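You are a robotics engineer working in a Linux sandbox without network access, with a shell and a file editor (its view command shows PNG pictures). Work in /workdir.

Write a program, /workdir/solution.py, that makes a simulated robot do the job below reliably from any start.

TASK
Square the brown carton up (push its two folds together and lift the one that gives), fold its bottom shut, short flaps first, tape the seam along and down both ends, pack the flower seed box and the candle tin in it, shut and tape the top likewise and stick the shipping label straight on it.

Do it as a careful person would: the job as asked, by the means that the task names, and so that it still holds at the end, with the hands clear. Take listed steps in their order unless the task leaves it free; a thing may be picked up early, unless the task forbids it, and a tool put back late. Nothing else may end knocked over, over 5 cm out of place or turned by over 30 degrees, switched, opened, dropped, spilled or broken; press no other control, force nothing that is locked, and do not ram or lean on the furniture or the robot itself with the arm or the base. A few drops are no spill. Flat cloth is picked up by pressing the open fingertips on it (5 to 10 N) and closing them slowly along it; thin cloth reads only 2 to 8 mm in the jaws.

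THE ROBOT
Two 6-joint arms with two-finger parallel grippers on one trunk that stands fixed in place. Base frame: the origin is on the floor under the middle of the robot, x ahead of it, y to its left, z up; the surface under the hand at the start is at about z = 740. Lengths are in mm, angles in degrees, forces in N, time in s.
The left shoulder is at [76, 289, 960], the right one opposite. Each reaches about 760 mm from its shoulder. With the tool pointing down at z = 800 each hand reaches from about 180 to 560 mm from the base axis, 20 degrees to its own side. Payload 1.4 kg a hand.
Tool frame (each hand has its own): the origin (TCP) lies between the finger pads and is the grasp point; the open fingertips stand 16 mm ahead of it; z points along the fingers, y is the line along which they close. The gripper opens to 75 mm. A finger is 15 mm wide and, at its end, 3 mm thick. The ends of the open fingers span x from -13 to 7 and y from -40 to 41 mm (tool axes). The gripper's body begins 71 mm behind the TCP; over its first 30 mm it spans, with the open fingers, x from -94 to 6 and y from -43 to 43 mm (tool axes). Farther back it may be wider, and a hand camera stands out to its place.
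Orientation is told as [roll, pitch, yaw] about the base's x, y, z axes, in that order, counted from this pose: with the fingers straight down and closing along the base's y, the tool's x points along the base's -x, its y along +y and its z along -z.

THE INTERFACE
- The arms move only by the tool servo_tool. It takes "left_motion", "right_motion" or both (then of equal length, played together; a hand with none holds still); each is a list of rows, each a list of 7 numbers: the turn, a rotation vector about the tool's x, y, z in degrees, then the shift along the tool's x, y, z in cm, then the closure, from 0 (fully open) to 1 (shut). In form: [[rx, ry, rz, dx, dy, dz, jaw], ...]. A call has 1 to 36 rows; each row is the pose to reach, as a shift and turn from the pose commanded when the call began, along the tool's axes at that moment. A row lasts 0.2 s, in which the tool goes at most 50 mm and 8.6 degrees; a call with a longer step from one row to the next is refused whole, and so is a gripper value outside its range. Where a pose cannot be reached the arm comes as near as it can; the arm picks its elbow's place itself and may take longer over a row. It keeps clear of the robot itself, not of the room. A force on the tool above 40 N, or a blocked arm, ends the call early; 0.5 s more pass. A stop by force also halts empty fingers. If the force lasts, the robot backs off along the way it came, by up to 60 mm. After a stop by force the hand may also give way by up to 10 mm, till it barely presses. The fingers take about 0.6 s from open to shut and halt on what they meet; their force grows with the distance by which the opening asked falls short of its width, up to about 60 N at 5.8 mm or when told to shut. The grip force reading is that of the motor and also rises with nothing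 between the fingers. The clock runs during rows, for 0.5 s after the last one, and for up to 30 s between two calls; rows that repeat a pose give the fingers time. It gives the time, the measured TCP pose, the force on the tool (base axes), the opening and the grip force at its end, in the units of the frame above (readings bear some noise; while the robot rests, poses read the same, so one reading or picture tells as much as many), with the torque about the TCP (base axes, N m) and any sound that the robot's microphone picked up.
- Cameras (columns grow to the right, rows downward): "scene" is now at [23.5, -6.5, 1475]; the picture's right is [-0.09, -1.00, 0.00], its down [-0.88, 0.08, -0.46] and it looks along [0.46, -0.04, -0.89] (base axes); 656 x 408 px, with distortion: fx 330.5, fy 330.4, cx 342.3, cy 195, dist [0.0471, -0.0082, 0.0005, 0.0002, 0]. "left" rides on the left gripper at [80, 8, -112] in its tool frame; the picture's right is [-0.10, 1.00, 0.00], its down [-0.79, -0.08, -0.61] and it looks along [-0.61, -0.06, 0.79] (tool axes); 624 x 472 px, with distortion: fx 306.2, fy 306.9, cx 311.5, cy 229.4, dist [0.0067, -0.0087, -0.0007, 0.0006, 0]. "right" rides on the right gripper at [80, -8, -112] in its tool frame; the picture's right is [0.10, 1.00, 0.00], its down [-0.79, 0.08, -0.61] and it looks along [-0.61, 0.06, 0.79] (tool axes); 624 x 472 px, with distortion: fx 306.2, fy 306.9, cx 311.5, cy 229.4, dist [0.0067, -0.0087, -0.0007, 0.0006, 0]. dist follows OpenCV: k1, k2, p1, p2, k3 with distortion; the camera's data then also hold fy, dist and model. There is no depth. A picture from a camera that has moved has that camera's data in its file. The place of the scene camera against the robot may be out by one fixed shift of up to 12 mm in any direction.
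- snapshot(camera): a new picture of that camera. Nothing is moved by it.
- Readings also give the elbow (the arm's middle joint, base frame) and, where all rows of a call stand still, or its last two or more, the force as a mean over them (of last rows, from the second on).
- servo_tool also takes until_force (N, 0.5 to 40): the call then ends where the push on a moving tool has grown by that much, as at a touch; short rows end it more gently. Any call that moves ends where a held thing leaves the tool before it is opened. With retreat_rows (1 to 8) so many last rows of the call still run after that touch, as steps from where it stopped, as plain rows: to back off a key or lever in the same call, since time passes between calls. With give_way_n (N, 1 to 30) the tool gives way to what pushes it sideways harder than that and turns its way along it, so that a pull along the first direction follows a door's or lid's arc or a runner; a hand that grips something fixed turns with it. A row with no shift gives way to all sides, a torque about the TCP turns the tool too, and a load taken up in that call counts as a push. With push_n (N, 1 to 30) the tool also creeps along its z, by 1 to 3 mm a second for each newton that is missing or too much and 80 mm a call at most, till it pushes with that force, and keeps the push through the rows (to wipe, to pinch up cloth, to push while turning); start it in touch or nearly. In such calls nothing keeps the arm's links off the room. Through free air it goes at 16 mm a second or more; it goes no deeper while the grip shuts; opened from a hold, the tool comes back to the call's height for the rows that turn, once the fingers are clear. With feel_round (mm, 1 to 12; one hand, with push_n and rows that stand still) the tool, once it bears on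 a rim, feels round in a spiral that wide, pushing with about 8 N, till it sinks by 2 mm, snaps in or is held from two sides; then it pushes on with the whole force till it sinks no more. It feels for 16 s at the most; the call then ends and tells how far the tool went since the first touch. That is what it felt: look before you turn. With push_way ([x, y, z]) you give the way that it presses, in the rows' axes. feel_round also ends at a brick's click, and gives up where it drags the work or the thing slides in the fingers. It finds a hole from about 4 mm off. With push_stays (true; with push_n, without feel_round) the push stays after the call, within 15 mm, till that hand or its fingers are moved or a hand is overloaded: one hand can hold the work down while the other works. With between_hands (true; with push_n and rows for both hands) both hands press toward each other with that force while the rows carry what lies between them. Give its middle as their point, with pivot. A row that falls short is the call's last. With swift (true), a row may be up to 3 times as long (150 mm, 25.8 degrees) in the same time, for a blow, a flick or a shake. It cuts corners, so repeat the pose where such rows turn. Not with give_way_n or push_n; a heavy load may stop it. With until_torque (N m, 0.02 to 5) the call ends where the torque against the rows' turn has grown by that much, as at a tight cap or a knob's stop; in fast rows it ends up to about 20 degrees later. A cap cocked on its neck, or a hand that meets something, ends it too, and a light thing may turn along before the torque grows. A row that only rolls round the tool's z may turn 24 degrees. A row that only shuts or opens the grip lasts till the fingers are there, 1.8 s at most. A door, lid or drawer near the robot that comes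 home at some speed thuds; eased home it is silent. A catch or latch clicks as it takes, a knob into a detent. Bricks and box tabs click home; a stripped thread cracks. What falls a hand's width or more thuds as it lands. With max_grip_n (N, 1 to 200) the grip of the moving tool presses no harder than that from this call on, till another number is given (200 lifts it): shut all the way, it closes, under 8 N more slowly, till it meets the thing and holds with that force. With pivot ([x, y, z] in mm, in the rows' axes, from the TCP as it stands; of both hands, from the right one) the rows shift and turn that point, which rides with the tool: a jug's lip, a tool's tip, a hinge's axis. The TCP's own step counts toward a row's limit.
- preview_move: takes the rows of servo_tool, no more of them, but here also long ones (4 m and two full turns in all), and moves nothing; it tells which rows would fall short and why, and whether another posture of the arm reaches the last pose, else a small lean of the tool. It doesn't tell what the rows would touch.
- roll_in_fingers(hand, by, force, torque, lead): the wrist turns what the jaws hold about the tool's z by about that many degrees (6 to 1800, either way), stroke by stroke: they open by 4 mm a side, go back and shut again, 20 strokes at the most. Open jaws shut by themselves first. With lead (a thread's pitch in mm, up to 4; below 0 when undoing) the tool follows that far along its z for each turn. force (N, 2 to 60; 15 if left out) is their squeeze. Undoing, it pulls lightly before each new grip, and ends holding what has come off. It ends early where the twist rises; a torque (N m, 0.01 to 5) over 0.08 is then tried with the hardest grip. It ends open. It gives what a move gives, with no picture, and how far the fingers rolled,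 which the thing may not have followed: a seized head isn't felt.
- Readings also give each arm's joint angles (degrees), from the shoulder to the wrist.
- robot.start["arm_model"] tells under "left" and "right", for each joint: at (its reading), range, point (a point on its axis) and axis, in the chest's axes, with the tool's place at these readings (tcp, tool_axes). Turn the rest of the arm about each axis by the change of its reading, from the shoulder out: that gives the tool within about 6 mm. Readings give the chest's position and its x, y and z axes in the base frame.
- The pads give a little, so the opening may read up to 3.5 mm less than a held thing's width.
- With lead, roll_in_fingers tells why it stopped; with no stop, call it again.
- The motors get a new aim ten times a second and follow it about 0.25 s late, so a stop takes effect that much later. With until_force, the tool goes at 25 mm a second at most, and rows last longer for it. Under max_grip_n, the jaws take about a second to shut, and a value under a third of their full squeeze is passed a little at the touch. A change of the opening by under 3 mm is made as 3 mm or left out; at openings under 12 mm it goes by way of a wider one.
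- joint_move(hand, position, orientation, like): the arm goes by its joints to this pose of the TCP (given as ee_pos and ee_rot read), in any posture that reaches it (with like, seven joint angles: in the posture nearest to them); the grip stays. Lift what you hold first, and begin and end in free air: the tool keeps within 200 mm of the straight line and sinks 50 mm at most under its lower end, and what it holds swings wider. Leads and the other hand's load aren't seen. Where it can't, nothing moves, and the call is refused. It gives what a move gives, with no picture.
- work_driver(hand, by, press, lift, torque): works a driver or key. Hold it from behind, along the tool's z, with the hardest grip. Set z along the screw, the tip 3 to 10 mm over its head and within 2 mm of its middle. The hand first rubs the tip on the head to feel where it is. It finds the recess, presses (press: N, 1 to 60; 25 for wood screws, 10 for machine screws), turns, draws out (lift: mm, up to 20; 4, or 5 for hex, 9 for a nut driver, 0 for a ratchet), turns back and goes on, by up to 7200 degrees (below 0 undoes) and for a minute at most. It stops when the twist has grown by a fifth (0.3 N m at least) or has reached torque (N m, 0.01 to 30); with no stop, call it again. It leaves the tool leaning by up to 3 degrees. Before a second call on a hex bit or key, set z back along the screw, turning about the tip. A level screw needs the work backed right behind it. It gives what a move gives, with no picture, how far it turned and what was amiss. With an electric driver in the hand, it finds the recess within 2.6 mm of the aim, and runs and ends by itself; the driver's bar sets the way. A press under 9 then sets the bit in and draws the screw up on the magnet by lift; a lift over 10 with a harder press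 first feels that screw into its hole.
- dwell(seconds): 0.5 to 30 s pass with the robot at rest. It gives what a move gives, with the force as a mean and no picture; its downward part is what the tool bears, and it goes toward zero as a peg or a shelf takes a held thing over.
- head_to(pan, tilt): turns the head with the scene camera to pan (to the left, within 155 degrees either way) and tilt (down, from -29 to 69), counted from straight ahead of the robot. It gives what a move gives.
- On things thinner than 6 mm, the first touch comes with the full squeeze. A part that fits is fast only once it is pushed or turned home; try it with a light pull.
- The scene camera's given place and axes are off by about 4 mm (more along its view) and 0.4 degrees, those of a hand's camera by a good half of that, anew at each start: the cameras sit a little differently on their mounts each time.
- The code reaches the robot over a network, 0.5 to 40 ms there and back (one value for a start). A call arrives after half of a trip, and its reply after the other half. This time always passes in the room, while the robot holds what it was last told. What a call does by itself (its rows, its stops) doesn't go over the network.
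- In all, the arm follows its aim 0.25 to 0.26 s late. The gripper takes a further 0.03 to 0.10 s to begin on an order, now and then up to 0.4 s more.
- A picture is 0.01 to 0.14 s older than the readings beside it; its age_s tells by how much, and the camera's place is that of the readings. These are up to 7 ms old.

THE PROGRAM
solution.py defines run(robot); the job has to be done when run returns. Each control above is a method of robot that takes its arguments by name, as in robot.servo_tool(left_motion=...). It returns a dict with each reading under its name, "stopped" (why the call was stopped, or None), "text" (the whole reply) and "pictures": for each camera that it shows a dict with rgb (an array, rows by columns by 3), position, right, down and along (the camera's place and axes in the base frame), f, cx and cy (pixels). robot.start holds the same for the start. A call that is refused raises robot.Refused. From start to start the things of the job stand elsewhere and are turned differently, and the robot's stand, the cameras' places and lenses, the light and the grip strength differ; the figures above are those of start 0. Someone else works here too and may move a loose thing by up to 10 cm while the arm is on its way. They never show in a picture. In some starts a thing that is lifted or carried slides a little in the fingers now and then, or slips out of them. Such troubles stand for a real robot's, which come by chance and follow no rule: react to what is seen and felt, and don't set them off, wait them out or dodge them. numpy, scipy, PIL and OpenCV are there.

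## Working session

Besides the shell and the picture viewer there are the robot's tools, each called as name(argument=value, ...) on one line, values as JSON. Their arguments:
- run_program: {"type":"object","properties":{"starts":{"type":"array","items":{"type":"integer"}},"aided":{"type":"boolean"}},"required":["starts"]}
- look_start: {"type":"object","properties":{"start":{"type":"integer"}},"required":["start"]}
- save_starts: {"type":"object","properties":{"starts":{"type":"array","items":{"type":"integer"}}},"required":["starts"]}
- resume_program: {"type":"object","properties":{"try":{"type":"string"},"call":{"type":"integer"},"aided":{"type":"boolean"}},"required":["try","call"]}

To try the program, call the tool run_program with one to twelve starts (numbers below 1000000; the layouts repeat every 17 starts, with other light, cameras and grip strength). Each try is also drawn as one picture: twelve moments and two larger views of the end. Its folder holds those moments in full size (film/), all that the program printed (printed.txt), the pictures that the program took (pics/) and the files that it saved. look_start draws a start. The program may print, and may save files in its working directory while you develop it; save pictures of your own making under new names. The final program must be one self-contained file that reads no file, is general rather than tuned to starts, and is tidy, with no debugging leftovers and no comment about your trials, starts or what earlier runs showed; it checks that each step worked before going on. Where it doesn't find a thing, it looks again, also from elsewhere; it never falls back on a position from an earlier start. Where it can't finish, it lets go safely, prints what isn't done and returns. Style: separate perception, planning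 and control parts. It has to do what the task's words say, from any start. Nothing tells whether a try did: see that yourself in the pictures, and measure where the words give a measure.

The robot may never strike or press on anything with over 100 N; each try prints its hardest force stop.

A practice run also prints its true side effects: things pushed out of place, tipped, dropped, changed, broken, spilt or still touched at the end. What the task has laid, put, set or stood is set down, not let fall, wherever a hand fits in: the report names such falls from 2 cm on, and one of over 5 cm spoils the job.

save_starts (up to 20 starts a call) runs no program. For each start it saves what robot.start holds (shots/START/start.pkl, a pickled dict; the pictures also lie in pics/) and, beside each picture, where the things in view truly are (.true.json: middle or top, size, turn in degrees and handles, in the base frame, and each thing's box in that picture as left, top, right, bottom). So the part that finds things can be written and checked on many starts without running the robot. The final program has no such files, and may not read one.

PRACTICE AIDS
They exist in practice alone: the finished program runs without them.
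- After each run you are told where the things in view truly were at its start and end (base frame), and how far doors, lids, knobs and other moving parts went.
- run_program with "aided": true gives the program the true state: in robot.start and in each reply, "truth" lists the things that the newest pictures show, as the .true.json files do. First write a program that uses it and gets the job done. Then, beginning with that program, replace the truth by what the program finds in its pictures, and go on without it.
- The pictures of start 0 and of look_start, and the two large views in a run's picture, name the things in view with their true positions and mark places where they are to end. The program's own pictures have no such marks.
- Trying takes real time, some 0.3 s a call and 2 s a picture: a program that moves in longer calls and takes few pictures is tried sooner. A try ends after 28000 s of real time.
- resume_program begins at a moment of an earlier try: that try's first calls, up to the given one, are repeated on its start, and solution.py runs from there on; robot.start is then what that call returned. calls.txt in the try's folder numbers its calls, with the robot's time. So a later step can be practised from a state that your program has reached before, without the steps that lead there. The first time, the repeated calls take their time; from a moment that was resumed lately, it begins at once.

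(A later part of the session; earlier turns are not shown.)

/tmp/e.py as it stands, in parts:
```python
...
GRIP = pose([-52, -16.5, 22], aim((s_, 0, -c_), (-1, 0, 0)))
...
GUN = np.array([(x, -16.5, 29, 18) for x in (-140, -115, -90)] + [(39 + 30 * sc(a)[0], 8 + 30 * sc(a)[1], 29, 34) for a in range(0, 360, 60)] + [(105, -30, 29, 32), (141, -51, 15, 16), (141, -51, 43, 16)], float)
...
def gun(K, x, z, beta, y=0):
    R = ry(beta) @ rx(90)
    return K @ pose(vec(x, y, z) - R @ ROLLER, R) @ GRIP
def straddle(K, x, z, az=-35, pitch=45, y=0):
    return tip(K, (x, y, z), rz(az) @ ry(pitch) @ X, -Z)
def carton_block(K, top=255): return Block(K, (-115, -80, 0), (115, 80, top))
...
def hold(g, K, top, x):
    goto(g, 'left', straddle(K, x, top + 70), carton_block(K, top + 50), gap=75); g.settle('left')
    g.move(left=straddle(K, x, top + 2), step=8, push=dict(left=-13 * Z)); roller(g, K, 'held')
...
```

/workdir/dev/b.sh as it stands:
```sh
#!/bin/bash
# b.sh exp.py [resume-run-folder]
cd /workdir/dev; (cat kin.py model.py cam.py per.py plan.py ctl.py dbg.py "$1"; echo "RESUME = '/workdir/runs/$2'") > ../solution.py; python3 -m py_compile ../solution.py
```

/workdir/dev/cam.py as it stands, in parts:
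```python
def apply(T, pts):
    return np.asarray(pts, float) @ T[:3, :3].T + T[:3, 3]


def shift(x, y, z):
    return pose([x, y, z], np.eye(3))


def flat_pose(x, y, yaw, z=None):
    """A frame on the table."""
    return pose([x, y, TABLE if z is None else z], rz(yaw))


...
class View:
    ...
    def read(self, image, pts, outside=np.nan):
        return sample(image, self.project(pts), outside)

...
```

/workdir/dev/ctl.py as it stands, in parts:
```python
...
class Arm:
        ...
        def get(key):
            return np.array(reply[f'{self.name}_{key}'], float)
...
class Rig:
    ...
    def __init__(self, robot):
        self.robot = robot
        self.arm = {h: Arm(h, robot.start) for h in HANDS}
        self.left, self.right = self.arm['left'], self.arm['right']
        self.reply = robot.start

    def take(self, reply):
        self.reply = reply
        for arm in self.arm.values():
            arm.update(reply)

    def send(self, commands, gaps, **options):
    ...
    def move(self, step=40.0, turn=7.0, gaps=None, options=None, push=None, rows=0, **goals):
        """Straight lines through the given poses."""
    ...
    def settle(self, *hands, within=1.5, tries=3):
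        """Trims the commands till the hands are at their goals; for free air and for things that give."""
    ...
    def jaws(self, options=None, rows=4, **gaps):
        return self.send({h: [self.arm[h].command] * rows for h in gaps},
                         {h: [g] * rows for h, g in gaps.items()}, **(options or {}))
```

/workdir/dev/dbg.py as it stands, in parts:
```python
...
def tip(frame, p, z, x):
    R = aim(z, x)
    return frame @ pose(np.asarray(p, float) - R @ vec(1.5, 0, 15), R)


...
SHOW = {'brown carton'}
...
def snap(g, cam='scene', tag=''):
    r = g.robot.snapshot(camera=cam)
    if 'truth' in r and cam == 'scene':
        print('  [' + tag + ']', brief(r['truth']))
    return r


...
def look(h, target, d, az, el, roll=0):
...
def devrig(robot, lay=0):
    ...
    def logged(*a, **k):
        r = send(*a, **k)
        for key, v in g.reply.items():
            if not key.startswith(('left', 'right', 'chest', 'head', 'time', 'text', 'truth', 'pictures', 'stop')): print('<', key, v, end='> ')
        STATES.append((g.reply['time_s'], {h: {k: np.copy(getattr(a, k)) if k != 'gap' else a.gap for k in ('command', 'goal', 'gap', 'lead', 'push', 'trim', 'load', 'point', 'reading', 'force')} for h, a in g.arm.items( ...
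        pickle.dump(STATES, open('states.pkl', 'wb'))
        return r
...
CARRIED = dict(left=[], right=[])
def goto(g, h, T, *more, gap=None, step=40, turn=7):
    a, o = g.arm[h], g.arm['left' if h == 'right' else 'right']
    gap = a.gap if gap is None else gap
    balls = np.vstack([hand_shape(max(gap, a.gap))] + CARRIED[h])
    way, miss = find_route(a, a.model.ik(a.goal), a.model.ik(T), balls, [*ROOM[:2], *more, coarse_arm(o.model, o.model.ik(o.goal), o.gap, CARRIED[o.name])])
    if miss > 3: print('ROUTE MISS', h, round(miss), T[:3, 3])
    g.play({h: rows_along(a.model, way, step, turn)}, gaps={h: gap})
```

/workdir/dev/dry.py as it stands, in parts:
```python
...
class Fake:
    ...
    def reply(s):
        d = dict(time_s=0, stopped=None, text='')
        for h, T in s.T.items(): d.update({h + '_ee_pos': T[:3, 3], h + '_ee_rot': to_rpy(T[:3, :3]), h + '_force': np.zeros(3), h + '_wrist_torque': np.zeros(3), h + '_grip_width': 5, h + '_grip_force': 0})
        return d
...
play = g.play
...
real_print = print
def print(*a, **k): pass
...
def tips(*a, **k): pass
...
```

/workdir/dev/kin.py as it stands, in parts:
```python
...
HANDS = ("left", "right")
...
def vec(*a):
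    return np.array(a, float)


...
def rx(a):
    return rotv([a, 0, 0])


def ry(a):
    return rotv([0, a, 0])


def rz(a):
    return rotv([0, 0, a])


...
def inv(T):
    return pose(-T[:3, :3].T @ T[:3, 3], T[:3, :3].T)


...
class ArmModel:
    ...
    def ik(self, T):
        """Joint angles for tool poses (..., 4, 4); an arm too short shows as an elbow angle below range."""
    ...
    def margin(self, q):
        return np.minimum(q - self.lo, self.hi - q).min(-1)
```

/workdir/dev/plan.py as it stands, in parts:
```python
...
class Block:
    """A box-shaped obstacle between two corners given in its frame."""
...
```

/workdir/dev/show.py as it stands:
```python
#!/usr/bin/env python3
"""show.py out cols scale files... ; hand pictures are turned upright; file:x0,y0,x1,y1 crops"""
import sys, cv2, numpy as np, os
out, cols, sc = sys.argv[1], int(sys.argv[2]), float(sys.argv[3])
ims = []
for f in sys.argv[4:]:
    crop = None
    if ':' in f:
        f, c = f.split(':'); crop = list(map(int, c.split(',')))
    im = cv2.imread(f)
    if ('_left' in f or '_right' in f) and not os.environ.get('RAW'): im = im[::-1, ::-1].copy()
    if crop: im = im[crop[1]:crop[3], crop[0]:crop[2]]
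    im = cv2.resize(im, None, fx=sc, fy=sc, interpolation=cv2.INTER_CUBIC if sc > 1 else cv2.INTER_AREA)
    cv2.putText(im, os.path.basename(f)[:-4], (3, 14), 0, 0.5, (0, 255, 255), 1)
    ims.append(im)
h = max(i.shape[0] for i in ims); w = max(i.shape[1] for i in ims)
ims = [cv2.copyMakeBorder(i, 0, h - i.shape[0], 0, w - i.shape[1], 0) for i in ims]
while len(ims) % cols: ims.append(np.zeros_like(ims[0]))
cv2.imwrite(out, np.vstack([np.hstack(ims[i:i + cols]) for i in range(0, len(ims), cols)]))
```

```bash
cd /workdir; python3 dev/show.py tmp/a.png 2 1.2 runs/053*/pics/327_left.png runs/053*/pics/336_left.png; ls runs/053*/film; ls runs/051*/pics runs/052*/pics; cat runs/051*/printed.txt runs/052*/printed.txt
```

```text
00_239s.png
01_239s.png
02_239s.png
03_252s.png
04_252s.png
05_252s.png
06_252s.png
07_252s.png
08_252s.png
09_265s.png
10_265s.png
11_265s.png
runs/051_start15/pics:
301_left.json
301_left.png
318_left.json
318_left.png
326_left.json
326_left.png
329_left.json
329_left.png
332_left.json
332_left.png
335_left.json
335_left.png
339_left.json
339_left.png
342_left.json
342_left.png

runs/052_start15/pics:
343_left.json
343_left.png
356_scene.json
356_scene.png
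359_scene.json
359_scene.png
362_scene.json
362_scene.png
365_scene.json
365_scene.png
368_scene.json
368_scene.png
371_scene.json
371_scene.png
374_scene.json
374_scene.png
377_scene.json
377_scene.png
380_scene.json
380_scene.png
383_scene.json
383_scene.png
386_scene.json
386_scene.png
127 129 70 [137.   1. 129.] [ 6. -0.  1.]
127 149 70 [133.   1. 152.] [ 3.  0. -0.]
127 169 70 [132.   0. 174.] [ 1.  0. -0.]
125 182 70 [116.   5. 187.] [-1.  1.  1.]
118 189 68 [100.   6. 188.] [ 2. -1.  3.]
< heard rip> 105 188 66 [ 95.   4. 187.] [2. 0. 5.]
< heard rip> 85 188 66 [ 80.   3. 187.] [ 1. -1.  7.]
< heard rip> 65 188 66 [ 62.   1. 187.] [2. 0. 5.]
< heard rip> 40 188 62 [ 33.   3. 188.] [ 2. -1.  6.]
< heard rip> 20 188 58 [ 14.   3. 188.] [1. 0. 4.]
< heard rip> 0 188 55 [ -4.   2. 188.] [1. 0. 5.]
< heard rip, rip> -50 188 52 [-48.  -2. 189.] [ 1. -1.  6.]
< heard rip> -100 188 52 [-100.   -1.  188.] [ 1. -0.  4.]
-113 188 46 [-130.  -12.  154.] [ 0. -1.  2.]  [] BB=90 FB=90 LB=90 Lw=88 RB=90 carton [407, -48, 866] y179 t90;
-124 183 45 [-124.  -11.  168.] [-0.  0.  0.]  [] BB=90 FB=90 LB=90 Lw=88 RB=90 carton [407, -48, 866] y179 t90;
-124 169 45 [-116.   -9.  165.] [-2. -0.  2.]  [] BB=90 FB=90 LB=90 Lw=88 RB=90 carton [407, -48, 866] y179 t90;
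< heard rip> -124 154 45 [-114.   -6.  154.] [-4.  1.  1.]  [] BB=90 FB=90 LB=90 Lw=88 RB=90 carton [407, -48, 866] y179 t90;
-124 139 45 [-115.   -5.  140.] [-4. -1.  2.]  [] BB=90 FB=90 LB=90 Lw=88 RB=90 carton [407, -48, 866] y179 t90;
< heard rip> -124 124 45 [-115.   -4.  124.] [-4. -1.  2.]  [] BB=90 FB=90 LB=90 Lw=88 RB=90 carton [407, -48, 866] y179 t90;
< heard snap> -126 124 55 [-118.   -2.  125.] [-5. -0. -0.]  [] BB=90 FB=90 LB=90 Lw=88 RB=90 carton [407, -48, 866] y179 t90;
-130 124 65 [-120.    5.  131.] [-5.  1. -0.]  [] BB=90 FB=90 LB=90 Lw=88 RB=90 carton [408, -48, 866] y179 t90;
-136 124 75 [-123.   10.  138.] [-6.  0.  4.]  [] BB=90 FB=90 LB=90 Lw=88 RB=90 carton [408, -47, 866] y179 t90;
-160 139 75 [-158.    0.  141.] [-0. -0. -0.]  [] BB=90 FB=90 LB=90 Lw=88 RB=90 carton [408, -48, 866] y179 t90;
-160 219 65 [-154.    1.  225.] [-1. -0. -1.]  [] BB=90 FB=90 LB=90 Lw=88 RB=90 carton [408, -48, 866] y179 t90;
```

View /workdir/tmp/a.png

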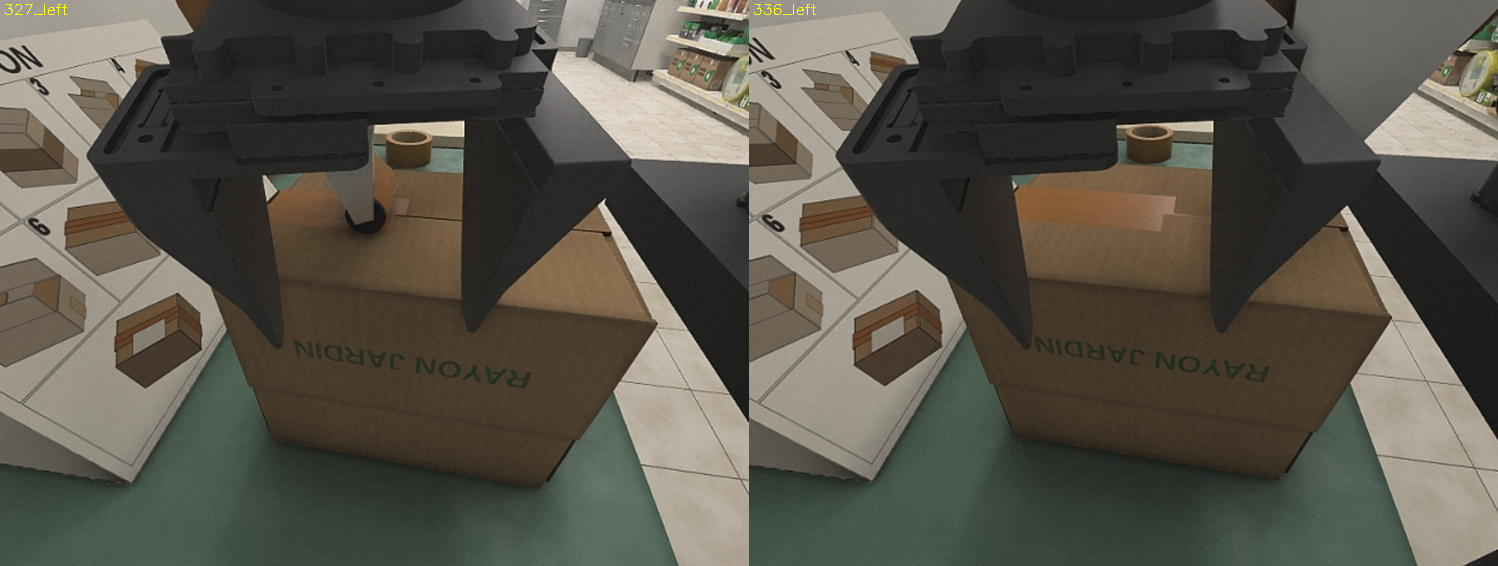

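```bash
cd /workdir/dev; python3 - <<'E'
s=open('ctl.py').read()
s=s.replace("""        self.reply = robot.start

    def take(self, reply):
        self.reply = reply
""","""        self.reply = robot.start
        self.sounds = []

    def take(self, reply):
        self.reply = reply
        self.sounds += str(reply.get('heard') or '').replace(',', ' ').split()
""")
open('ctl.py','w').write(s)
s=open('dbg.py').read()
s=s.replace("'pictures', 'stop'))","'pictures', 'stop', 'heard'))")
open('dbg.py','w').write(s)
E
cat >> lib1.py <<'E'
class Roll:
    def __init__(s, g, K): s.g, s.K, s.side, s.n0 = g, K, 0.0, len(g.sounds)
    def at(s): return apply(inv(s.K) @ s.g.right.pose, s.g.right.point)
    def go(s, x, z, beta, push=(0, 0, 0), y=0, rows=2, step=10, tag=''):
        n = len(s.g.sounds)
        s.g.move(right=gun(s.K, x, z, beta, y + s.side), step=step, turn=4, rows=rows, push=dict(right=s.K[:3, :3] @ np.array(push, float)))
        p = s.at(); s.side = np.clip(s.side + 0.7 * (y - p[1]), -25, 25)
        print(tag, *p.round().astype(int), f's{s.side:.0f}', ''.join(w[0].upper() for w in s.g.sounds[n:]), end=' |')
E
cat > exp25.py <<'E'
def run(robot):
    g = devrig(robot, 15); CARRIED['right'] = list(GUN)
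    K = flat_pose(401.5, -124.5, -1); top = 179
    r = Roll(g, K)
    r.go(125, top - 50, 76, (-4, 0, 0), rows=4)
    for z in (40, 30, 20): r.go(125, top - z, 76, (-4, 0, 0))
    r.go(130, top - 15, 76, rows=4); r.go(130, top + 16, 74); r.go(104, top + 16, 72); print()
    r.go(104, top + 10, 72, (0, 0, -4), rows=4)
    for x in (92, 80, 68, 56): r.go(x, top + 10, 72, (-1, 0, -4))
    g.move(left=straddle(K, -30, top + 8), rows=4, push=dict(left=0 * Z))
    g.move(left=straddle(K, -50, top + 60), step=10)
    goto(g, 'left', look('left', apply(K, (60, 0, top)), 230, -80, 50), carton_block(K, top + 30)); snap(g, 'left'); print()
    for x, b in ((48, 68), (40, 64), (32, 60), (24, 56)): r.go(x, top + 10, b, (-1, 0, -4))
    print()
    for x in (16, 8, 0, -8, -16, -24, -32): r.go(x, top + 10, 56, (-1, 0, -4), y=-16)
    snap(g, 'left'); print()
    r.go(-32, top + 20, 56, rows=3); r.side = 0; r.go(10, top + 20, 56); r.go(10, top + 10, 56, (0, 0, -4), rows=4)
    for x in (2, -6, -14, -22, -30): r.go(x, top + 10, 56, (-1, 0, -4))
    print()
    for x in (-38, -46, -54, -62, -70): r.go(x, top + 10, 56, (-1, 0, -4), y=12)
    snap(g, 'left')
E
cat lib1.py exp25.py > /tmp/e.py; ./b.sh /tmp/e.py 046_start15; python3 dry.py ../../tmp/e.py 'devrig = lambda *a: g; run(None); show()'
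```

```text
 r -2 q[-2. 33. 64. 90. 57. 40.] at[ 421. -198. 1019.] l -36 q[ 48.  34.  78.  70.  91. 154.] at[346. -45. 900.]
```

```bash
cd /workdir/dev; sed -i 's/230, -80, 50)/230, 100, 45)/' exp25.py; cat lib1.py exp25.py > /tmp/e.py; ./b.sh /tmp/e.py 046_start15; python3 dry.py ../../tmp/e.py 'devrig = lambda *a: g; g.right.goal = gun(flat_pose(401.5, -124.5, -1), 140, 129, 76); g.left.goal = straddle(flat_pose(401.5, -124.5, -1), -20, 181); run(None); show()'
```

```text
 r 11 q[ 0. 35. 50. 77. 35. 92.] at[ 511. -138. 1130.] l 7 q[ 36.  45.  15.  81.  94. -23.] at[ 490.   28. 1116.]
```

resume_program(try="046_start15", call=266, aided=true)

```text
start 15: the program ran to its end; ended at 287 s after 81 calls; force stops 0; side effects: wo gun is still touched; picture: runs/054_start15/film.png
truly, at the start (base frame, mm): brown carton middle [369.0, -47.0, 742.0], turned -66.0 degrees; flower seed box middle [374.0, 279.0, 760.0], turned -20.0 degrees; brown carton inside top [329.0, -65.0, 818.0], turned -66.0 degrees; candle tin middle [447.0, 159.0, 761.0], turned -176.0 degrees; shipping label middle [537.0, 191.0, 815.0], turned -100.0 degrees; brown carton left bottom flap middle [277.0, -50.0, 748.0], turned to 0.0 degrees (shut 90.0, open 0.0); brown carton front bottom flap middle [288.0, -84.0, 742.0], turned to 0.0 degrees (shut 90.0, open 0.0); brown carton left wall middle [355.0, -15.0, 748.0], turned to 2.0 degrees (shut 90.0, open 0.0); brown carton left top flap middle [432.0, 20.0, 748.0], turned to 0.0 degrees (shut 90.0, open 0.0); brown carton back bottom flap middle [350.0, -220.0, 751.0], turned to 0.0 degrees (shut 90.0, open 0.0); brown carton front top flap middle [450.0, -10.0, 742.0], turned to 0.0 degrees (shut 90.0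, open 0.0); brown carton back wall middle [431.0, -183.0, 751.0], turned to 178.0 degrees (shut 90.0, open 0.0); brown carton back top flap middle [512.0, -147.0, 751.0], turned to 0.0 degrees (shut 90.0, open 0.0); spare tape roll middle [385.0, 405.0, 764.0], turned -90.0 degrees; label feeder middle [563.0, 186.0, 777.0], turned -100.0 degrees; spare printer roll middle [605.0, 375.0, 780.0], turned -90.0 degrees
truly, at the end (base frame, mm): brown carton middle [406.0, -48.0, 866.0], turned 179.0 degrees; flower seed box middle [374.0, 279.0, 760.0], turned -20.0 degrees; brown carton inside top [405.0, -125.0, 911.0], turned 179.0 degrees; candle tin middle [447.0, 159.0, 761.0], turned -176.0 degrees; shipping label middle [537.0, 191.0, 815.0], turned -100.0 degrees; green tape gun middle [311.0, -104.0, 1075.0], turned -12.0 degrees; brown carton front bottom flap middle [405.0, -86.0, 917.0], turned to 90.3 degrees (shut 90.0, open 0.0); brown carton right bottom flap middle [328.0, -125.0, 913.0], turned to 90.0 degrees (shut 90.0, open 0.0); brown carton back bottom flap middle [397.0, -163.0, 917.0], turned to 90.3 degrees (shut 90.0, open 0.0); brown carton front top flap middle [406.0, -49.0, 778.0], turned to 1.0 degrees (shut 90.0, open 0.0); brown carton right wall middle [290.0, -123.0, 866.0], turned to 87.5 degrees (shut 90.0, open 0.0); brown carton back wall middle [397.0, -202.0, 866.0], turned to 92.5 degrees (shut 90.0, open 0.0); brown carton right top flap middle [290.0, -122.0, 782.0], turned to -0.0 degrees (shut 90.0, open 0.0); brown carton left top flap middle [513.0, -127.0, 782.0], turned to 0.0 degrees (shut 90.0, open 0.0); label feeder middle [563.0, 186.0, 777.0], turned -100.0 degrees; leaflet middle [709.0, -204.0, 873.0], turned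 -88.0 degrees
truly, parts that move: brown carton left bottom flap turns from 90 (shut) to 0 (open) degrees: 0 at the start, 0 to 90 on the way, 90 at the end; brown carton front bottom flap turns from 90 (shut) to 0 (open) degrees: 0 at the start, 0 to 90.3 on the way, 90.3 at the end; brown carton left wall turns from 90 (shut) to 0 (open) degrees: 2 at the start, 2 to 87.5 on the way, 87.5 at the end; brown carton left top flap turns from 90 (shut) to 0 (open) degrees: 0 at the start, 0 to 0 on the way, 0 at the end; brown carton back bottom flap turns from 90 (shut) to 0 (open) degrees: 0 at the start, 0 to 90.3 on the way, 90.3 at the end; brown carton front top flap turns from 90 (shut) to 0 (open) degrees: 0 at the start, 0 to 1.1 on the way, 1 at the end; brown carton back wall turns from 90 (shut) to 0 (open) degrees: 178 at the start, 92.5 to 178 on the way, 92.5 at the end; brown carton back top flap turns from 90 (shut) to 0 (open) degrees: 0 at the start, 0 to 0 on the way, 0 at the end
 130 4 127 s-2 R | 130 -2 139 s-1 R | 130 -1 147 s-0  | 130 0 160 s-0 R | 135 -1 165 s1  | 133 -1 198 s1  | 105 2 193 s-0  |
 104 -3 186 s2 R | 88 1 187 s1 R | 76 1 187 s0 R | 63 1 187 s0 R | 51 0 187 s-0  |SHORT left hand would fall short: row 17 (row 17: the arm would meet the other arm; short by 24.0 mm and 4.0 degrees; no clear posture reaches the last pose from here; it does with the tool turned by [-14.0

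 41 1 188 s-1 R | 34 2 188 s-2  | 28 -1 188 s-1 R | 23 -2 188 s0  |
 9 -11 188 s-3 R | 2 -15 188 s-4  | -6 -15 188 s-4  | -13 -16 188 s-4 R | -20 -16 188 s-4  | -29 -15 189 s-4 R | -38 -17 189 s-4  |
 -30 -4 199 s-1  | 7 -3 194 s2  | 12 0 188 s2 R | 1 0 188 s2 R | -7 0 188 s2  | -16 1 188 s1 R | -24 0 189 s1  | -32 1 189 s0 R |
 -34 2 189 s7  | -35 3 189 s14  | -36 3 190 s20  | -40 6 190 s24  | -44 7 190 s25  |
```

```bash
cd /workdir; ls runs/054*/pics; python3 dev/show.py tmp/a.png 2 1.0 $(ls runs/054*/pics/*left.png | tail -3) runs/054*/film/11*
```

```text
301_left.json
301_left.png
333_left.json
333_left.png
357_left.json
357_left.png
385_left.json
385_left.png
```

View /workdir/tmp/a.png

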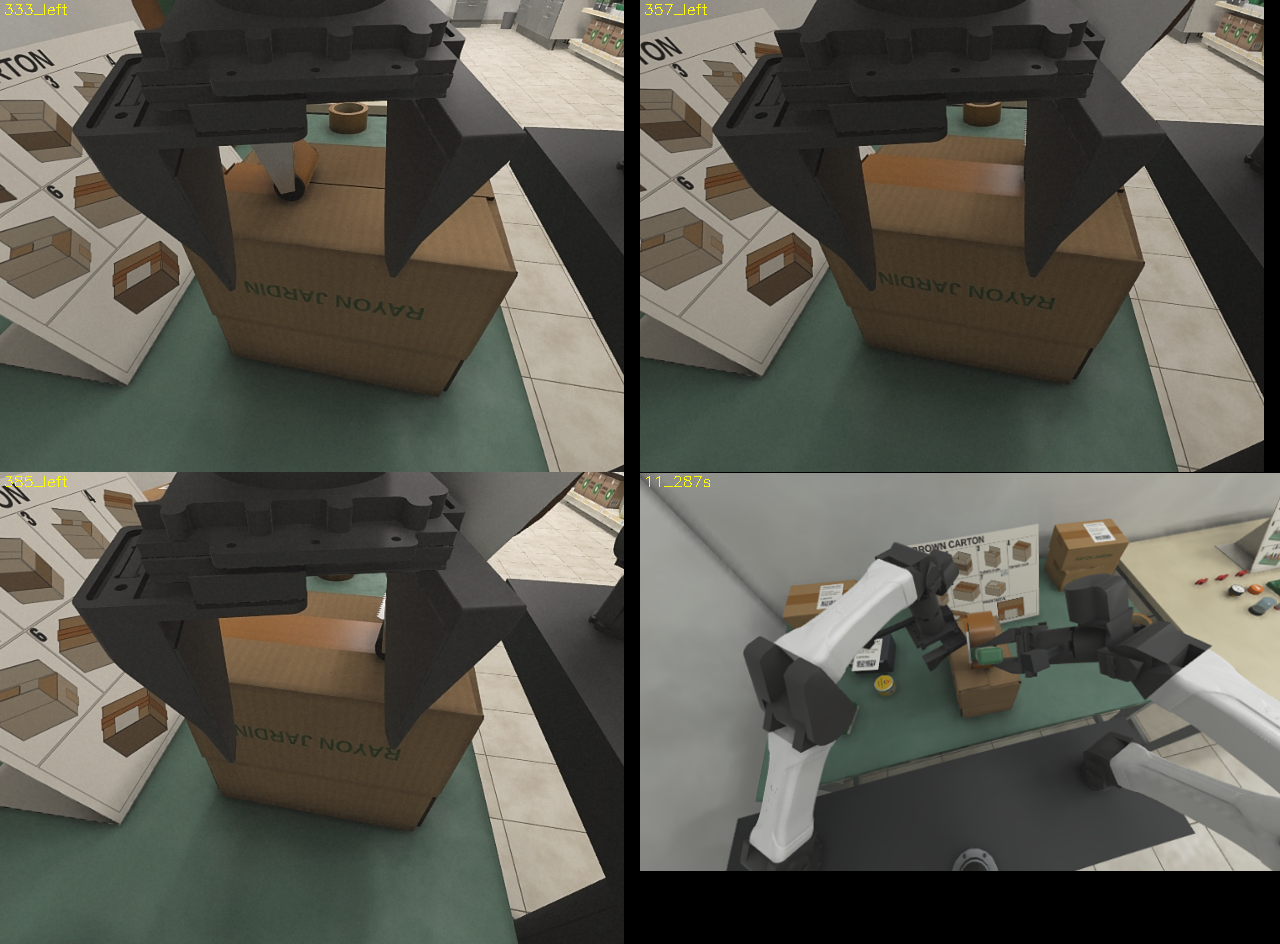

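```bash
cd /workdir/dev
cat > /tmp/s.py <<'E'
ML, MR = g.left.model, g.right.model
for x, y, yaw in ((400,-130,0),(400,-130,10),(400,-130,20),(440,-130,0),(440,-130,15),(400,-80,0),(400,-80,10)):
  for hz in (125,135):
    K = flat_pose(x, y, yaw); out = []
    for p0 in (-90,-65,-45,-25,0):
        T = []
        for s in np.linspace(0,1,7):
            z = hz + (113-hz)*s + 55*min(1, 3*s, 3*(1-s))
            T.append(tip(K, (0, 78, z), -Y, ry(p0+90*s) @ -Z))
        q = ML.ik(np.array(T)); out.append(f"{ML.margin(q).min():.0f}")
    o2 = []
    for az, el in ((60,10),(60,20),(65,15),(70,20)):
        T = [tip(K, (0,-78,z), rz(az) @ ry(el) @ X, -Z) for z in (hz, 185, 113)]
        o2.append(f"{MR.margin(MR.ik(np.array(T))).min():.0f}")
    real_print(x, y, yaw, hz, 'left', *out, 'right', *o2)
E
python3 dry.py lib1.py "$(cat /tmp/s.py)"
```

```text
400 -130 0 125 left -8 -4 -1 3 7 right 18 27 18 20
400 -130 0 135 left -7 -3 1 5 7 right 18 27 18 20
400 -130 10 125 left -15 -11 -7 -3 -2 right 10 20 13 18
400 -130 10 135 left -13 -9 -5 -1 -2 right 10 20 13 18
400 -130 20 125 left -19 -15 -12 -8 -10 right 8 18 7 3
400 -130 20 135 left -18 -13 -10 -8 -10 right 8 18 7 3
440 -130 0 125 left -1 2 6 9 13 right 20 27 19 21
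440 -130 0 135 left 0 4 7 11 14 right 20 27 19 21
440 -130 15 125 left -11 -7 -3 0 1 right 9 19 13 17
440 -130 15 135 left -9 -5 -1 2 1 right 9 19 13 17
400 -80 0 125 left -13 -9 -5 -1 3 right 17 23 25 26
400 -80 0 135 left -11 -7 -3 1 3 right 17 23 25 26
400 -80 10 125 left -21 -17 -12 -8 -6 right 17 26 17 20
400 -80 10 135 left -19 -15 -10 -6 -6 right 17 26 17 20
```

```bash
cd /workdir/dev; cat > /tmp/s.py <<'E'
ML, MR = g.left.model, g.right.model
for x, y, yaw in ((390,-130,0),(400,-130,-10),(400,-130,10),(440,-130,0),(440,-130,15)):
  for dip in (15,22):
    hz = 128
    K = flat_pose(x, y, yaw); out = []
    for p0 in (-65,-45,-35,-25,0):
        T = []
        for s in np.linspace(0,1,7):
            z = hz + (113-hz)*s + 55*min(1, 3*s, 3*(1-s))
            R = ry(p0+90*s)
            T.append(tip(K, (0, 78, z), R @ rx(dip) @ -Y, R @ -Z))
        q = ML.ik(np.array(T)); out.append(f"{ML.margin(q).min():.0f}")
    real_print(x, y, yaw, dip, 'left', *out, T[3][:3,2].round(2))
E
python3 dry.py lib1.py "$(cat /tmp/s.py)"
```

```text
390 -130 0 15 left 4 16 13 11 7 [-0.2 -1.  -0.2]
390 -130 0 22 left 8 16 12 8 1 [-0.3 -0.9 -0.3]
400 -130 -10 15 left 14 9 7 4 -83 [-0.3 -0.9 -0.2]
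400 -130 -10 22 left 17 13 -5 -25 -89 [-0.4 -0.9 -0.3]
400 -130 10 15 left -0 15 22 20 7 [-0.  -1.  -0.2]
400 -130 10 22 left 5 24 19 16 10 [-0.1 -1.  -0.3]
440 -130 0 15 left 12 14 11 9 5 [-0.2 -1.  -0.2]
440 -130 0 22 left 15 15 11 7 -2 [-0.3 -0.9 -0.3]
440 -130 15 15 left 4 18 24 24 10 [ 0.1 -1.  -0.2]
440 -130 15 22 left 10 27 22 19 14 [-0.  -1.  -0.3]
```

```bash
cd /workdir/dev; cat >> lib1.py <<'E'
def tape(g, K, top, far=76, near=45):
    goto(g, 'right', gun(K, 150, top + 10, 62), carton_block(K, top + 50), step=25, turn=5); g.settle('right')
    hold(g, K, top, -20)
    g.move(right=gun(K, 142, top - 50, far), step=15); g.settle('right')
    tape2(g, K, top, far, near)
def tape2(g, K, top, far=76, near=45):
    r = Roll(g, K)
    r.go(125, top - 52, far, (-4.5, 0, 0), rows=4)
    for z in (40, 28, 16): r.go(125, top - z, far, (-4.5, 0, 0))
    dx = r.at()[0] - 122.5; print('dx', dx)
    r.go(dx + 122, top - 4, far, (-3, 0, 0), rows=3); r.go(dx + 119, top + 6, far, (-1, 0, -1), rows=3); r.go(dx + 110, top + 9, far - 2, (0, 0, -3), rows=3); print()
    for x in (98, 84, 70, 56): r.go(dx + x, top + 9, 72, (-1, 0, -5))
    g.move(left=straddle(K, -30, top + 8), rows=4, push=dict(left=0 * Z))
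    g.move(left=[straddle(K, -50, top + 50), straddle(K, -20, top + 80, y=150)], step=20); print()
    for x in (40, 24, 8, -8, -24, -40, -56): r.go(dx + x, top + 9, np.interp(x, (-56, 56), (50, 72)), (-1, 0, -5))
    goto(g, 'left', straddle(K, 40, top + 40, -60, 40), carton_block(K, top), gap=75); g.settle('left')
    g.move(left=straddle(K, 40, top + 2, -60, 40), step=8, push=dict(left=-12 * Z)); print()
    for x in (-72, -86, -100): r.go(dx + x, top + 9, near + 3, (-1, 0, -5 if x > -100 else -4))
    r.go(dx - 110, top + 9, near, (0, 0, -1.5), rows=3); r.go(dx - 119, top + 5, near, rows=3); r.go(dx - 123, top - 5, near, (2, 0, 0), rows=3); print()
    for z in (14, 26, 38, 50, 58): r.go(dx - 123, top - z, near, (5, 0, 0))
    for b in (4, 8, 12, 16, 20):
        r.go(dx - 123, top - 58, near + b, (5, 0, 0), tag=b)
        if 'snap' in g.sounds[r.n0:]: break
    r.go(dx - 140, top - 55, near + b, rows=4); g.move(right=gun(K, dx - 160, top + 40, near + b), step=20); print()
    g.move(left=straddle(K, 40, top + 8, -60, 40), rows=4, push=dict(left=0 * Z)); g.move(left=straddle(K, 20, top + 70, -60, 40, y=100), step=20)
def put_gun(g, G, *blocks):
    T = G @ GRIP
    goto(g, 'right', shift(0, 0, 70) @ T, *blocks, step=25, turn=5); g.move(right=shift(0, 0, 15) @ T, step=15); g.settle('right')
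    g.move(right=shift(0, 0, -1) @ T, step=4)
    g.right.load = np.zeros(4); g.right.point = vec(0, 0, 14); g.move(right=T, rows=2); g.jaws(right=45, rows=5); CARRIED['right'] = []
    g.move(right=shift(0, 0, 80) @ T, step=20)
def tumble(g, K):
    def at(s, out=0, lift=0):
        R = ry(-45 + 90 * s); z = 128 - 15 * s + lift
        return dict(left=tip(K, (0, 78 + out, z), R @ rx(18) @ -Y, R @ -Z), right=tip(K, (0, -78 - out, z), rz(62) @ ry(18) @ X, -Z))
    goto(g, 'right', at(0, 30)['right'], carton_block(K, 180), gap=0); goto(g, 'left', at(0, 30)['left'], carton_block(K, 180), gap=50)
    g.move(**at(0, 8), step=10); g.settle(*HANDS); tips(g, 'ready', K)
    N = K[:3, 1]
    g.move(**at(0), rows=6, push=dict(left=-6 * N, right=6 * N)); tips(g, 'squeezed', K)
    for ss in ((0, 0), (0, .3), (.3, .7), (.7, 1), (1, 1)):
        if ss == (0, 0): g.move(**at(0, 0, 20), step=5)
        elif ss == (1, 1): g.move(**at(1, 0, -3), step=4)
        else:
            w = [at(s, 0, 20 + 45 * min(1, 3 * s, 3 * (1 - s))) for s in np.linspace(*ss, 9)[1:]]
            g.play({h: [a[h] for a in w] for h in HANDS})
        tips(g, ss, K)
    g.move(**at(1), rows=4, push=dict(left=0 * N, right=0 * N)); g.move(**at(1, 30), step=10); tips(g, 'off', K)
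E
cat > exp26.py <<'E'
def run(robot):
    g = devrig(robot, 15); CARRIED['right'] = list(GUN)
    K = flat_pose(401.5, -124.5, -1); top = 179
    tape2(g, K, top)
    put_gun(g, flat_pose(460, -531, -11), carton_block(K, top)); SHOW.add('green tape gun'); snap(g); SHOW.clear(); SHOW.add('brown carton')
    tumble(g, K)
    goto(g, 'left', look('left', apply(K, (54, 0, 150)), 260, 75, 45), Block(K, (-125, -80, 0), (55, 80, 225)), gap=75); snap(g, 'left')
E
cat lib1.py exp26.py > /tmp/e.py; ./b.sh /tmp/e.py 046_start15; python3 dry.py ../../tmp/e.py 'devrig = lambda *a: g; g.right.goal = gun(flat_pose(401.5, -124.5, -1), 140, 129, 76); g.left.goal = straddle(flat_pose(401.5, -124.5, -1), -20, 181); tips = lambda *a: show(a[1]); run(None); show()'
```

```text
ready r 4 q[ 18. -84. 160.  46.  50. 107.] at[ 146. -126. 1022.] l 27 q[ 31.  29. 141. -61.  44. -60.] at[399. -10. 872.]
squeezed l 27 q[ 33.  30. 139. -61.  46. -59.] at[399. -26. 872.] r 24 q[-10.   9. 147. -21.  26. -42.] at[ 393. -221.  874.]
(0, 0) l 28 q[ 34.  29. 138. -60.  47. -58.] at[399. -33. 877.] r 25 q[ -9.   8. 148. -22.  27. -40.] at[ 393. -215.  879.]
(0, 0.3) l 36 q[ 34.  24. 136. -52.  46. -56.] at[399. -33. 897.] r 25 q[ -9.   4. 146. -16.  27. -40.] at[ 393. -215.  899.]
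(0.3, 0.7) l 24 q[ 27.  29. 105.  -2.  26. -20.] at[405. -33. 924.] r 25 q[ -9.  -3. 142.  -6.  27. -40.] at[ 393. -215.  934.]
(0.7, 1) l 14 q[24. 45. 95.  1. 16. -3.] at[407. -33. 877.] r 25 q[ -9.  -0. 144. -10.  27. -40.] at[ 393. -215.  918.]
(1, 1) l 14 q[24. 45. 95.  1. 16. -3.] at[407. -33. 873.] r 25 q[ -9.   9. 148. -24.  27. -40.] at[ 393. -215.  875.]
off l 12 q[ 21.  46.  95.  10.  14. -14.] at[408.  -3. 857.] r 21 q[-15.  13. 145. -15.  23. -51.] at[ 393. -245.  859.]
 l 6 q[ 41.  48.  47.  82.  83. -58.] at[415.  16. 932.]
```

resume_program(try="046_start15", call=266, aided=true)

```text
start 15: the program ran to its end; ended at 336 s after 136 calls; force stops 0; side effects: wo carton back bottom is still touched; picture: runs/055_start15/film.png
truly, at the start (base frame, mm): brown carton middle [369.0, -47.0, 742.0], turned -66.0 degrees; flower seed box middle [374.0, 279.0, 760.0], turned -20.0 degrees; brown carton inside top [329.0, -65.0, 818.0], turned -66.0 degrees; candle tin middle [447.0, 159.0, 761.0], turned -176.0 degrees; shipping label middle [537.0, 191.0, 815.0], turned -100.0 degrees; brown carton left bottom flap middle [277.0, -50.0, 748.0], turned to 0.0 degrees (shut 90.0, open 0.0); brown carton front bottom flap middle [288.0, -84.0, 742.0], turned to 0.0 degrees (shut 90.0, open 0.0); brown carton left wall middle [355.0, -15.0, 748.0], turned to 2.0 degrees (shut 90.0, open 0.0); brown carton left top flap middle [432.0, 20.0, 748.0], turned to 0.0 degrees (shut 90.0, open 0.0); brown carton back bottom flap middle [350.0, -220.0, 751.0], turned to 0.0 degrees (shut 90.0, open 0.0); brown carton front top flap middle [450.0, -10.0, 742.0], turned to 0.0 degrees (shut 90.0, open 0.0); brown carton back wall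 middle [431.0, -183.0, 751.0], turned to 178.0 degrees (shut 90.0, open 0.0); brown carton back top flap middle [512.0, -147.0, 751.0], turned to 0.0 degrees (shut 90.0, open 0.0); spare tape roll middle [385.0, 405.0, 764.0], turned -90.0 degrees; label feeder middle [563.0, 186.0, 777.0], turned -100.0 degrees; spare printer roll middle [605.0, 375.0, 780.0], turned -90.0 degrees
truly, at the end (base frame, mm): brown carton middle [391.0, -60.0, 866.0], turned -175.0 degrees; brown carton inside top [397.0, -136.0, 911.0], turned -175.0 degrees; candle tin middle [447.0, 159.0, 761.0], turned -176.0 degrees; shipping label middle [537.0, 191.0, 815.0], turned -100.0 degrees; brown carton back bottom flap middle [394.0, -175.0, 917.0], turned to 90.1 degrees (shut 90.0, open 0.0); brown carton back wall middle [397.0, -213.0, 866.0], turned to 92.6 degrees (shut 90.0, open 0.0); brown carton right bottom flap middle [321.0, -144.0, 913.0], turned to 90.0 degrees (shut 90.0, open 0.0); brown carton front bottom flap middle [394.0, -98.0, 917.0], turned to 90.3 degrees (shut 90.0, open 0.0); brown carton left bottom flap middle [467.0, -129.0, 913.0], turned to 90.0 degrees (shut 90.0, open 0.0); brown carton right wall middle [283.0, -146.0, 866.0], turned to 87.4 degrees (shut 90.0, open 0.0); brown carton left wall middle [505.0, -127.0, 866.0], turned to 87.4 degrees (shut 90.0, open 0.0); brown carton front top flap middle [391.0, -60.0, 778.0], turned to 1.1 degrees (shut 90.0, open 0.0); brown carton right top flap middle [283.0, -146.0, 782.0], turned to 0.0 degrees (shut 90.0, open 0.0); brown carton left top flap middle [505.0, -127.0, 782.0], turned to -0.0 degrees (shut 90.0, open 0.0); label feeder middle [563.0, 186.0, 777.0], turned -100.0 degrees; leaflet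 middle [709.0, -204.0, 873.0], turned -88.0 degrees
truly, parts that move: brown carton left bottom flap turns from 90 (shut) to 0 (open) degrees: 0 at the start, 0 to 90.2 on the way, 90 at the end; brown carton front bottom flap turns from 90 (shut) to 0 (open) degrees: 0 at the start, 0 to 90.3 on the way, 90.3 at the end; brown carton left wall turns from 90 (shut) to 0 (open) degrees: 2 at the start, 2 to 87.5 on the way, 87.4 at the end; brown carton left top flap turns from 90 (shut) to 0 (open) degrees: 0 at the start, 0 to 0 on the way, -0 at the end; brown carton back bottom flap turns from 90 (shut) to 0 (open) degrees: 0 at the start, 0 to 90.1 on the way, 90.1 at the end; brown carton front top flap turns from 90 (shut) to 0 (open) degrees: 0 at the start, -2.1 to 6 on the way, 1.1 at the end; brown carton back wall turns from 90 (shut) to 0 (open) degrees: 178 at the start, 92.5 to 178 on the way, 92.6 at the end; brown carton back top flap turns from 90 (shut) to 0 (open) degrees: 0 at the start, 0 to 0 on the way, 0 at the end
 129 4 127 s-3 R | 129 -2 141 s-1 R | 129 -2 151 s-0  | 129 -2 164 s1 R |dx 6.7089878698648135
 129 0 178 s1  | 124 1 185 s0  | 128 -5 180 s4 R |
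 126 -8 179 s10  | 125 -7 179 s15  | 120 -6 184 s19  | 62 16 187 s8 R |
 40 10 187 s1  | 22 9 188 s-6  | 5 1 188 s-6 SR | -8 -2 188 s-5  | -21 -1 188 s-4 R | -36 -1 188 s-3 R | -51 -1 189 s-2 R |
 -71 5 187 s-5  | -83 0 186 s-5 R | -95 -3 187 s-3  | -98 -3 188 s-1  | -105 0 189 s-0  | -93 -5 191 s3  |
 -67 -14 204 s13  | -70 -2 191 s14  | -64 2 188 s12 S | -61 5 188 s9  | -58 3 187 s7  |4 -52 3 187 s5 R | -92 21 188 s-9  |
  [] BB=90 FB=90 LB=90 Lw=88 RB=90 carton [406, -50, 866] y179 t90; gun [463, -525, 769] y-11 t0;
ready l [  0.  86. 127.] F[-1.  0.  0.] r [ -4. -84. 126.] F[ 0. -0. -0.]  [] BB=90 FB=90 LB=90 Lw=88 RB=90 carton [415, -50, 866] y177 t90;
squeezed l [  2.  81. 128.] F[-1. 10.  2.] r [ -1. -82. 123.] F[  0. -10.  -0.]  [] BB=90 FB=90 LB=90 Lw=88 RB=90 carton [420, -50, 866] y179 t90;
(0, 0) l [ -1.  83. 135.] F[ 1.  8. -1.] r [  0. -80. 147.] F[-0. -8. -2.]  [] BB=90 FB=90 LB=90 Lw=88 RB=90 carton [417, -48, 871] y177 t89;
(0, 0.3) l [ -8.  64. 193.] F[-0. -1. -1.] r [-12. -61. 188.] F[-0. -1. -0.]  [] BB=90 FB=90 LB=90 Lw=87 RB=90 carton [389, -61, 866] y-174 t90;
(0.3, 0.7) l [ -5.  62. 190.] F[-2.  0.  0.] r [-18. -59. 181.] F[-0. -1.  0.]  [] BB=90 FB=90 LB=90 Lw=87 RB=90 carton [389, -61, 866] y-174 t90;
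(0.7, 1) l [  1.  60. 194.] F[-1.  2. 11.] r [ -2. -52. 177.] F[ 1. -0. 12.]  [] BB=90 FB=90 FT=-2 LB=90 Lw=87 RB=90 carton [389, -65, 866] y-174 t90;
(1, 1) l [ -0.  62. 192.] F[-2.  4. 18.] r [ -1. -47. 175.] F[-5. -5. 20.]  [] BB=90 FB=90 LB=90 Lw=87 RB=90 carton [389, -63, 866] y-174 t90;
off l [ -1.  78. 191.] F[-1. -7. 14.] r [  5. -78. 175.] F[-0.  5. 15.]  [] BB=90 FB=90 FT=6 LB=90 Lw=87 RB=90 carton [388, -54, 866] y-174 t90;
```

```bash
cd /workdir; ls runs/055*/pics | grep png | tr '\n' ' '; python3 dev/show.py tmp/a.png 2 1.0 $(ls runs/055*/pics/*left.png | tail -1) $(ls runs/055*/pics/*scene.png | tail -9 | sed -n '1p;3p;4p'); sed -n 300,304p runs/055*/calls.txt | cut -c1-300
```

```text
301_left.png 402_scene.png 415_scene.png 418_scene.png 421_scene.png 424_scene.png 427_scene.png 430_scene.png 433_scene.png 438_scene.png 441_left.png 300 260.4 s servo_tool
301 260.4 s preview_move
302 261.5 s servo_tool
303 261.6 s preview_move
304 262.7 s servo_tool
```

View /workdir/tmp/a.png

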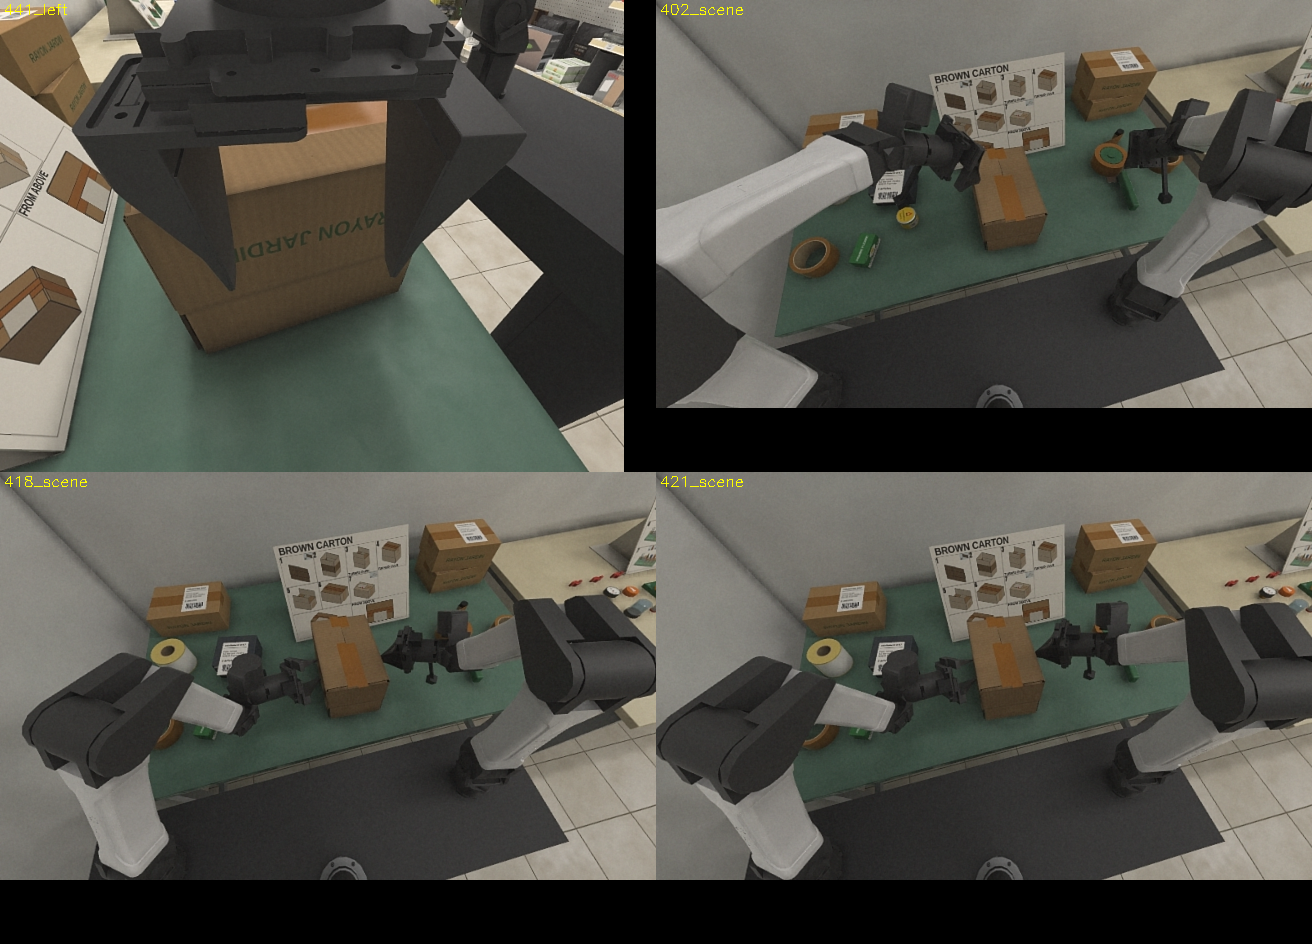

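```bash
cd /workdir; python3 dev/show.py tmp/a.png 3 4 runs/055*/pics/418_scene.png:290,125,410,260 runs/055*/pics/421_scene.png:290,125,410,260 runs/055*/pics/424_scene.png:290,125,410,260
```

```text
[ WARN:0@0.008] global loadsave.cpp:275 findDecoder imread_('runs/055*/pics/418_scene.png'): can't open/read file: check file path/integrity
Traceback (most recent call last):
  File "/workdir/dev/show.py", line 12, in <module>
    if crop: im = im[crop[1]:crop[3], crop[0]:crop[2]]
                  ~~^^^^^^^^^^^^^^^^^^^^^^^^^^^^^^^^^^
TypeError: 'NoneType' object is not subscriptable
```

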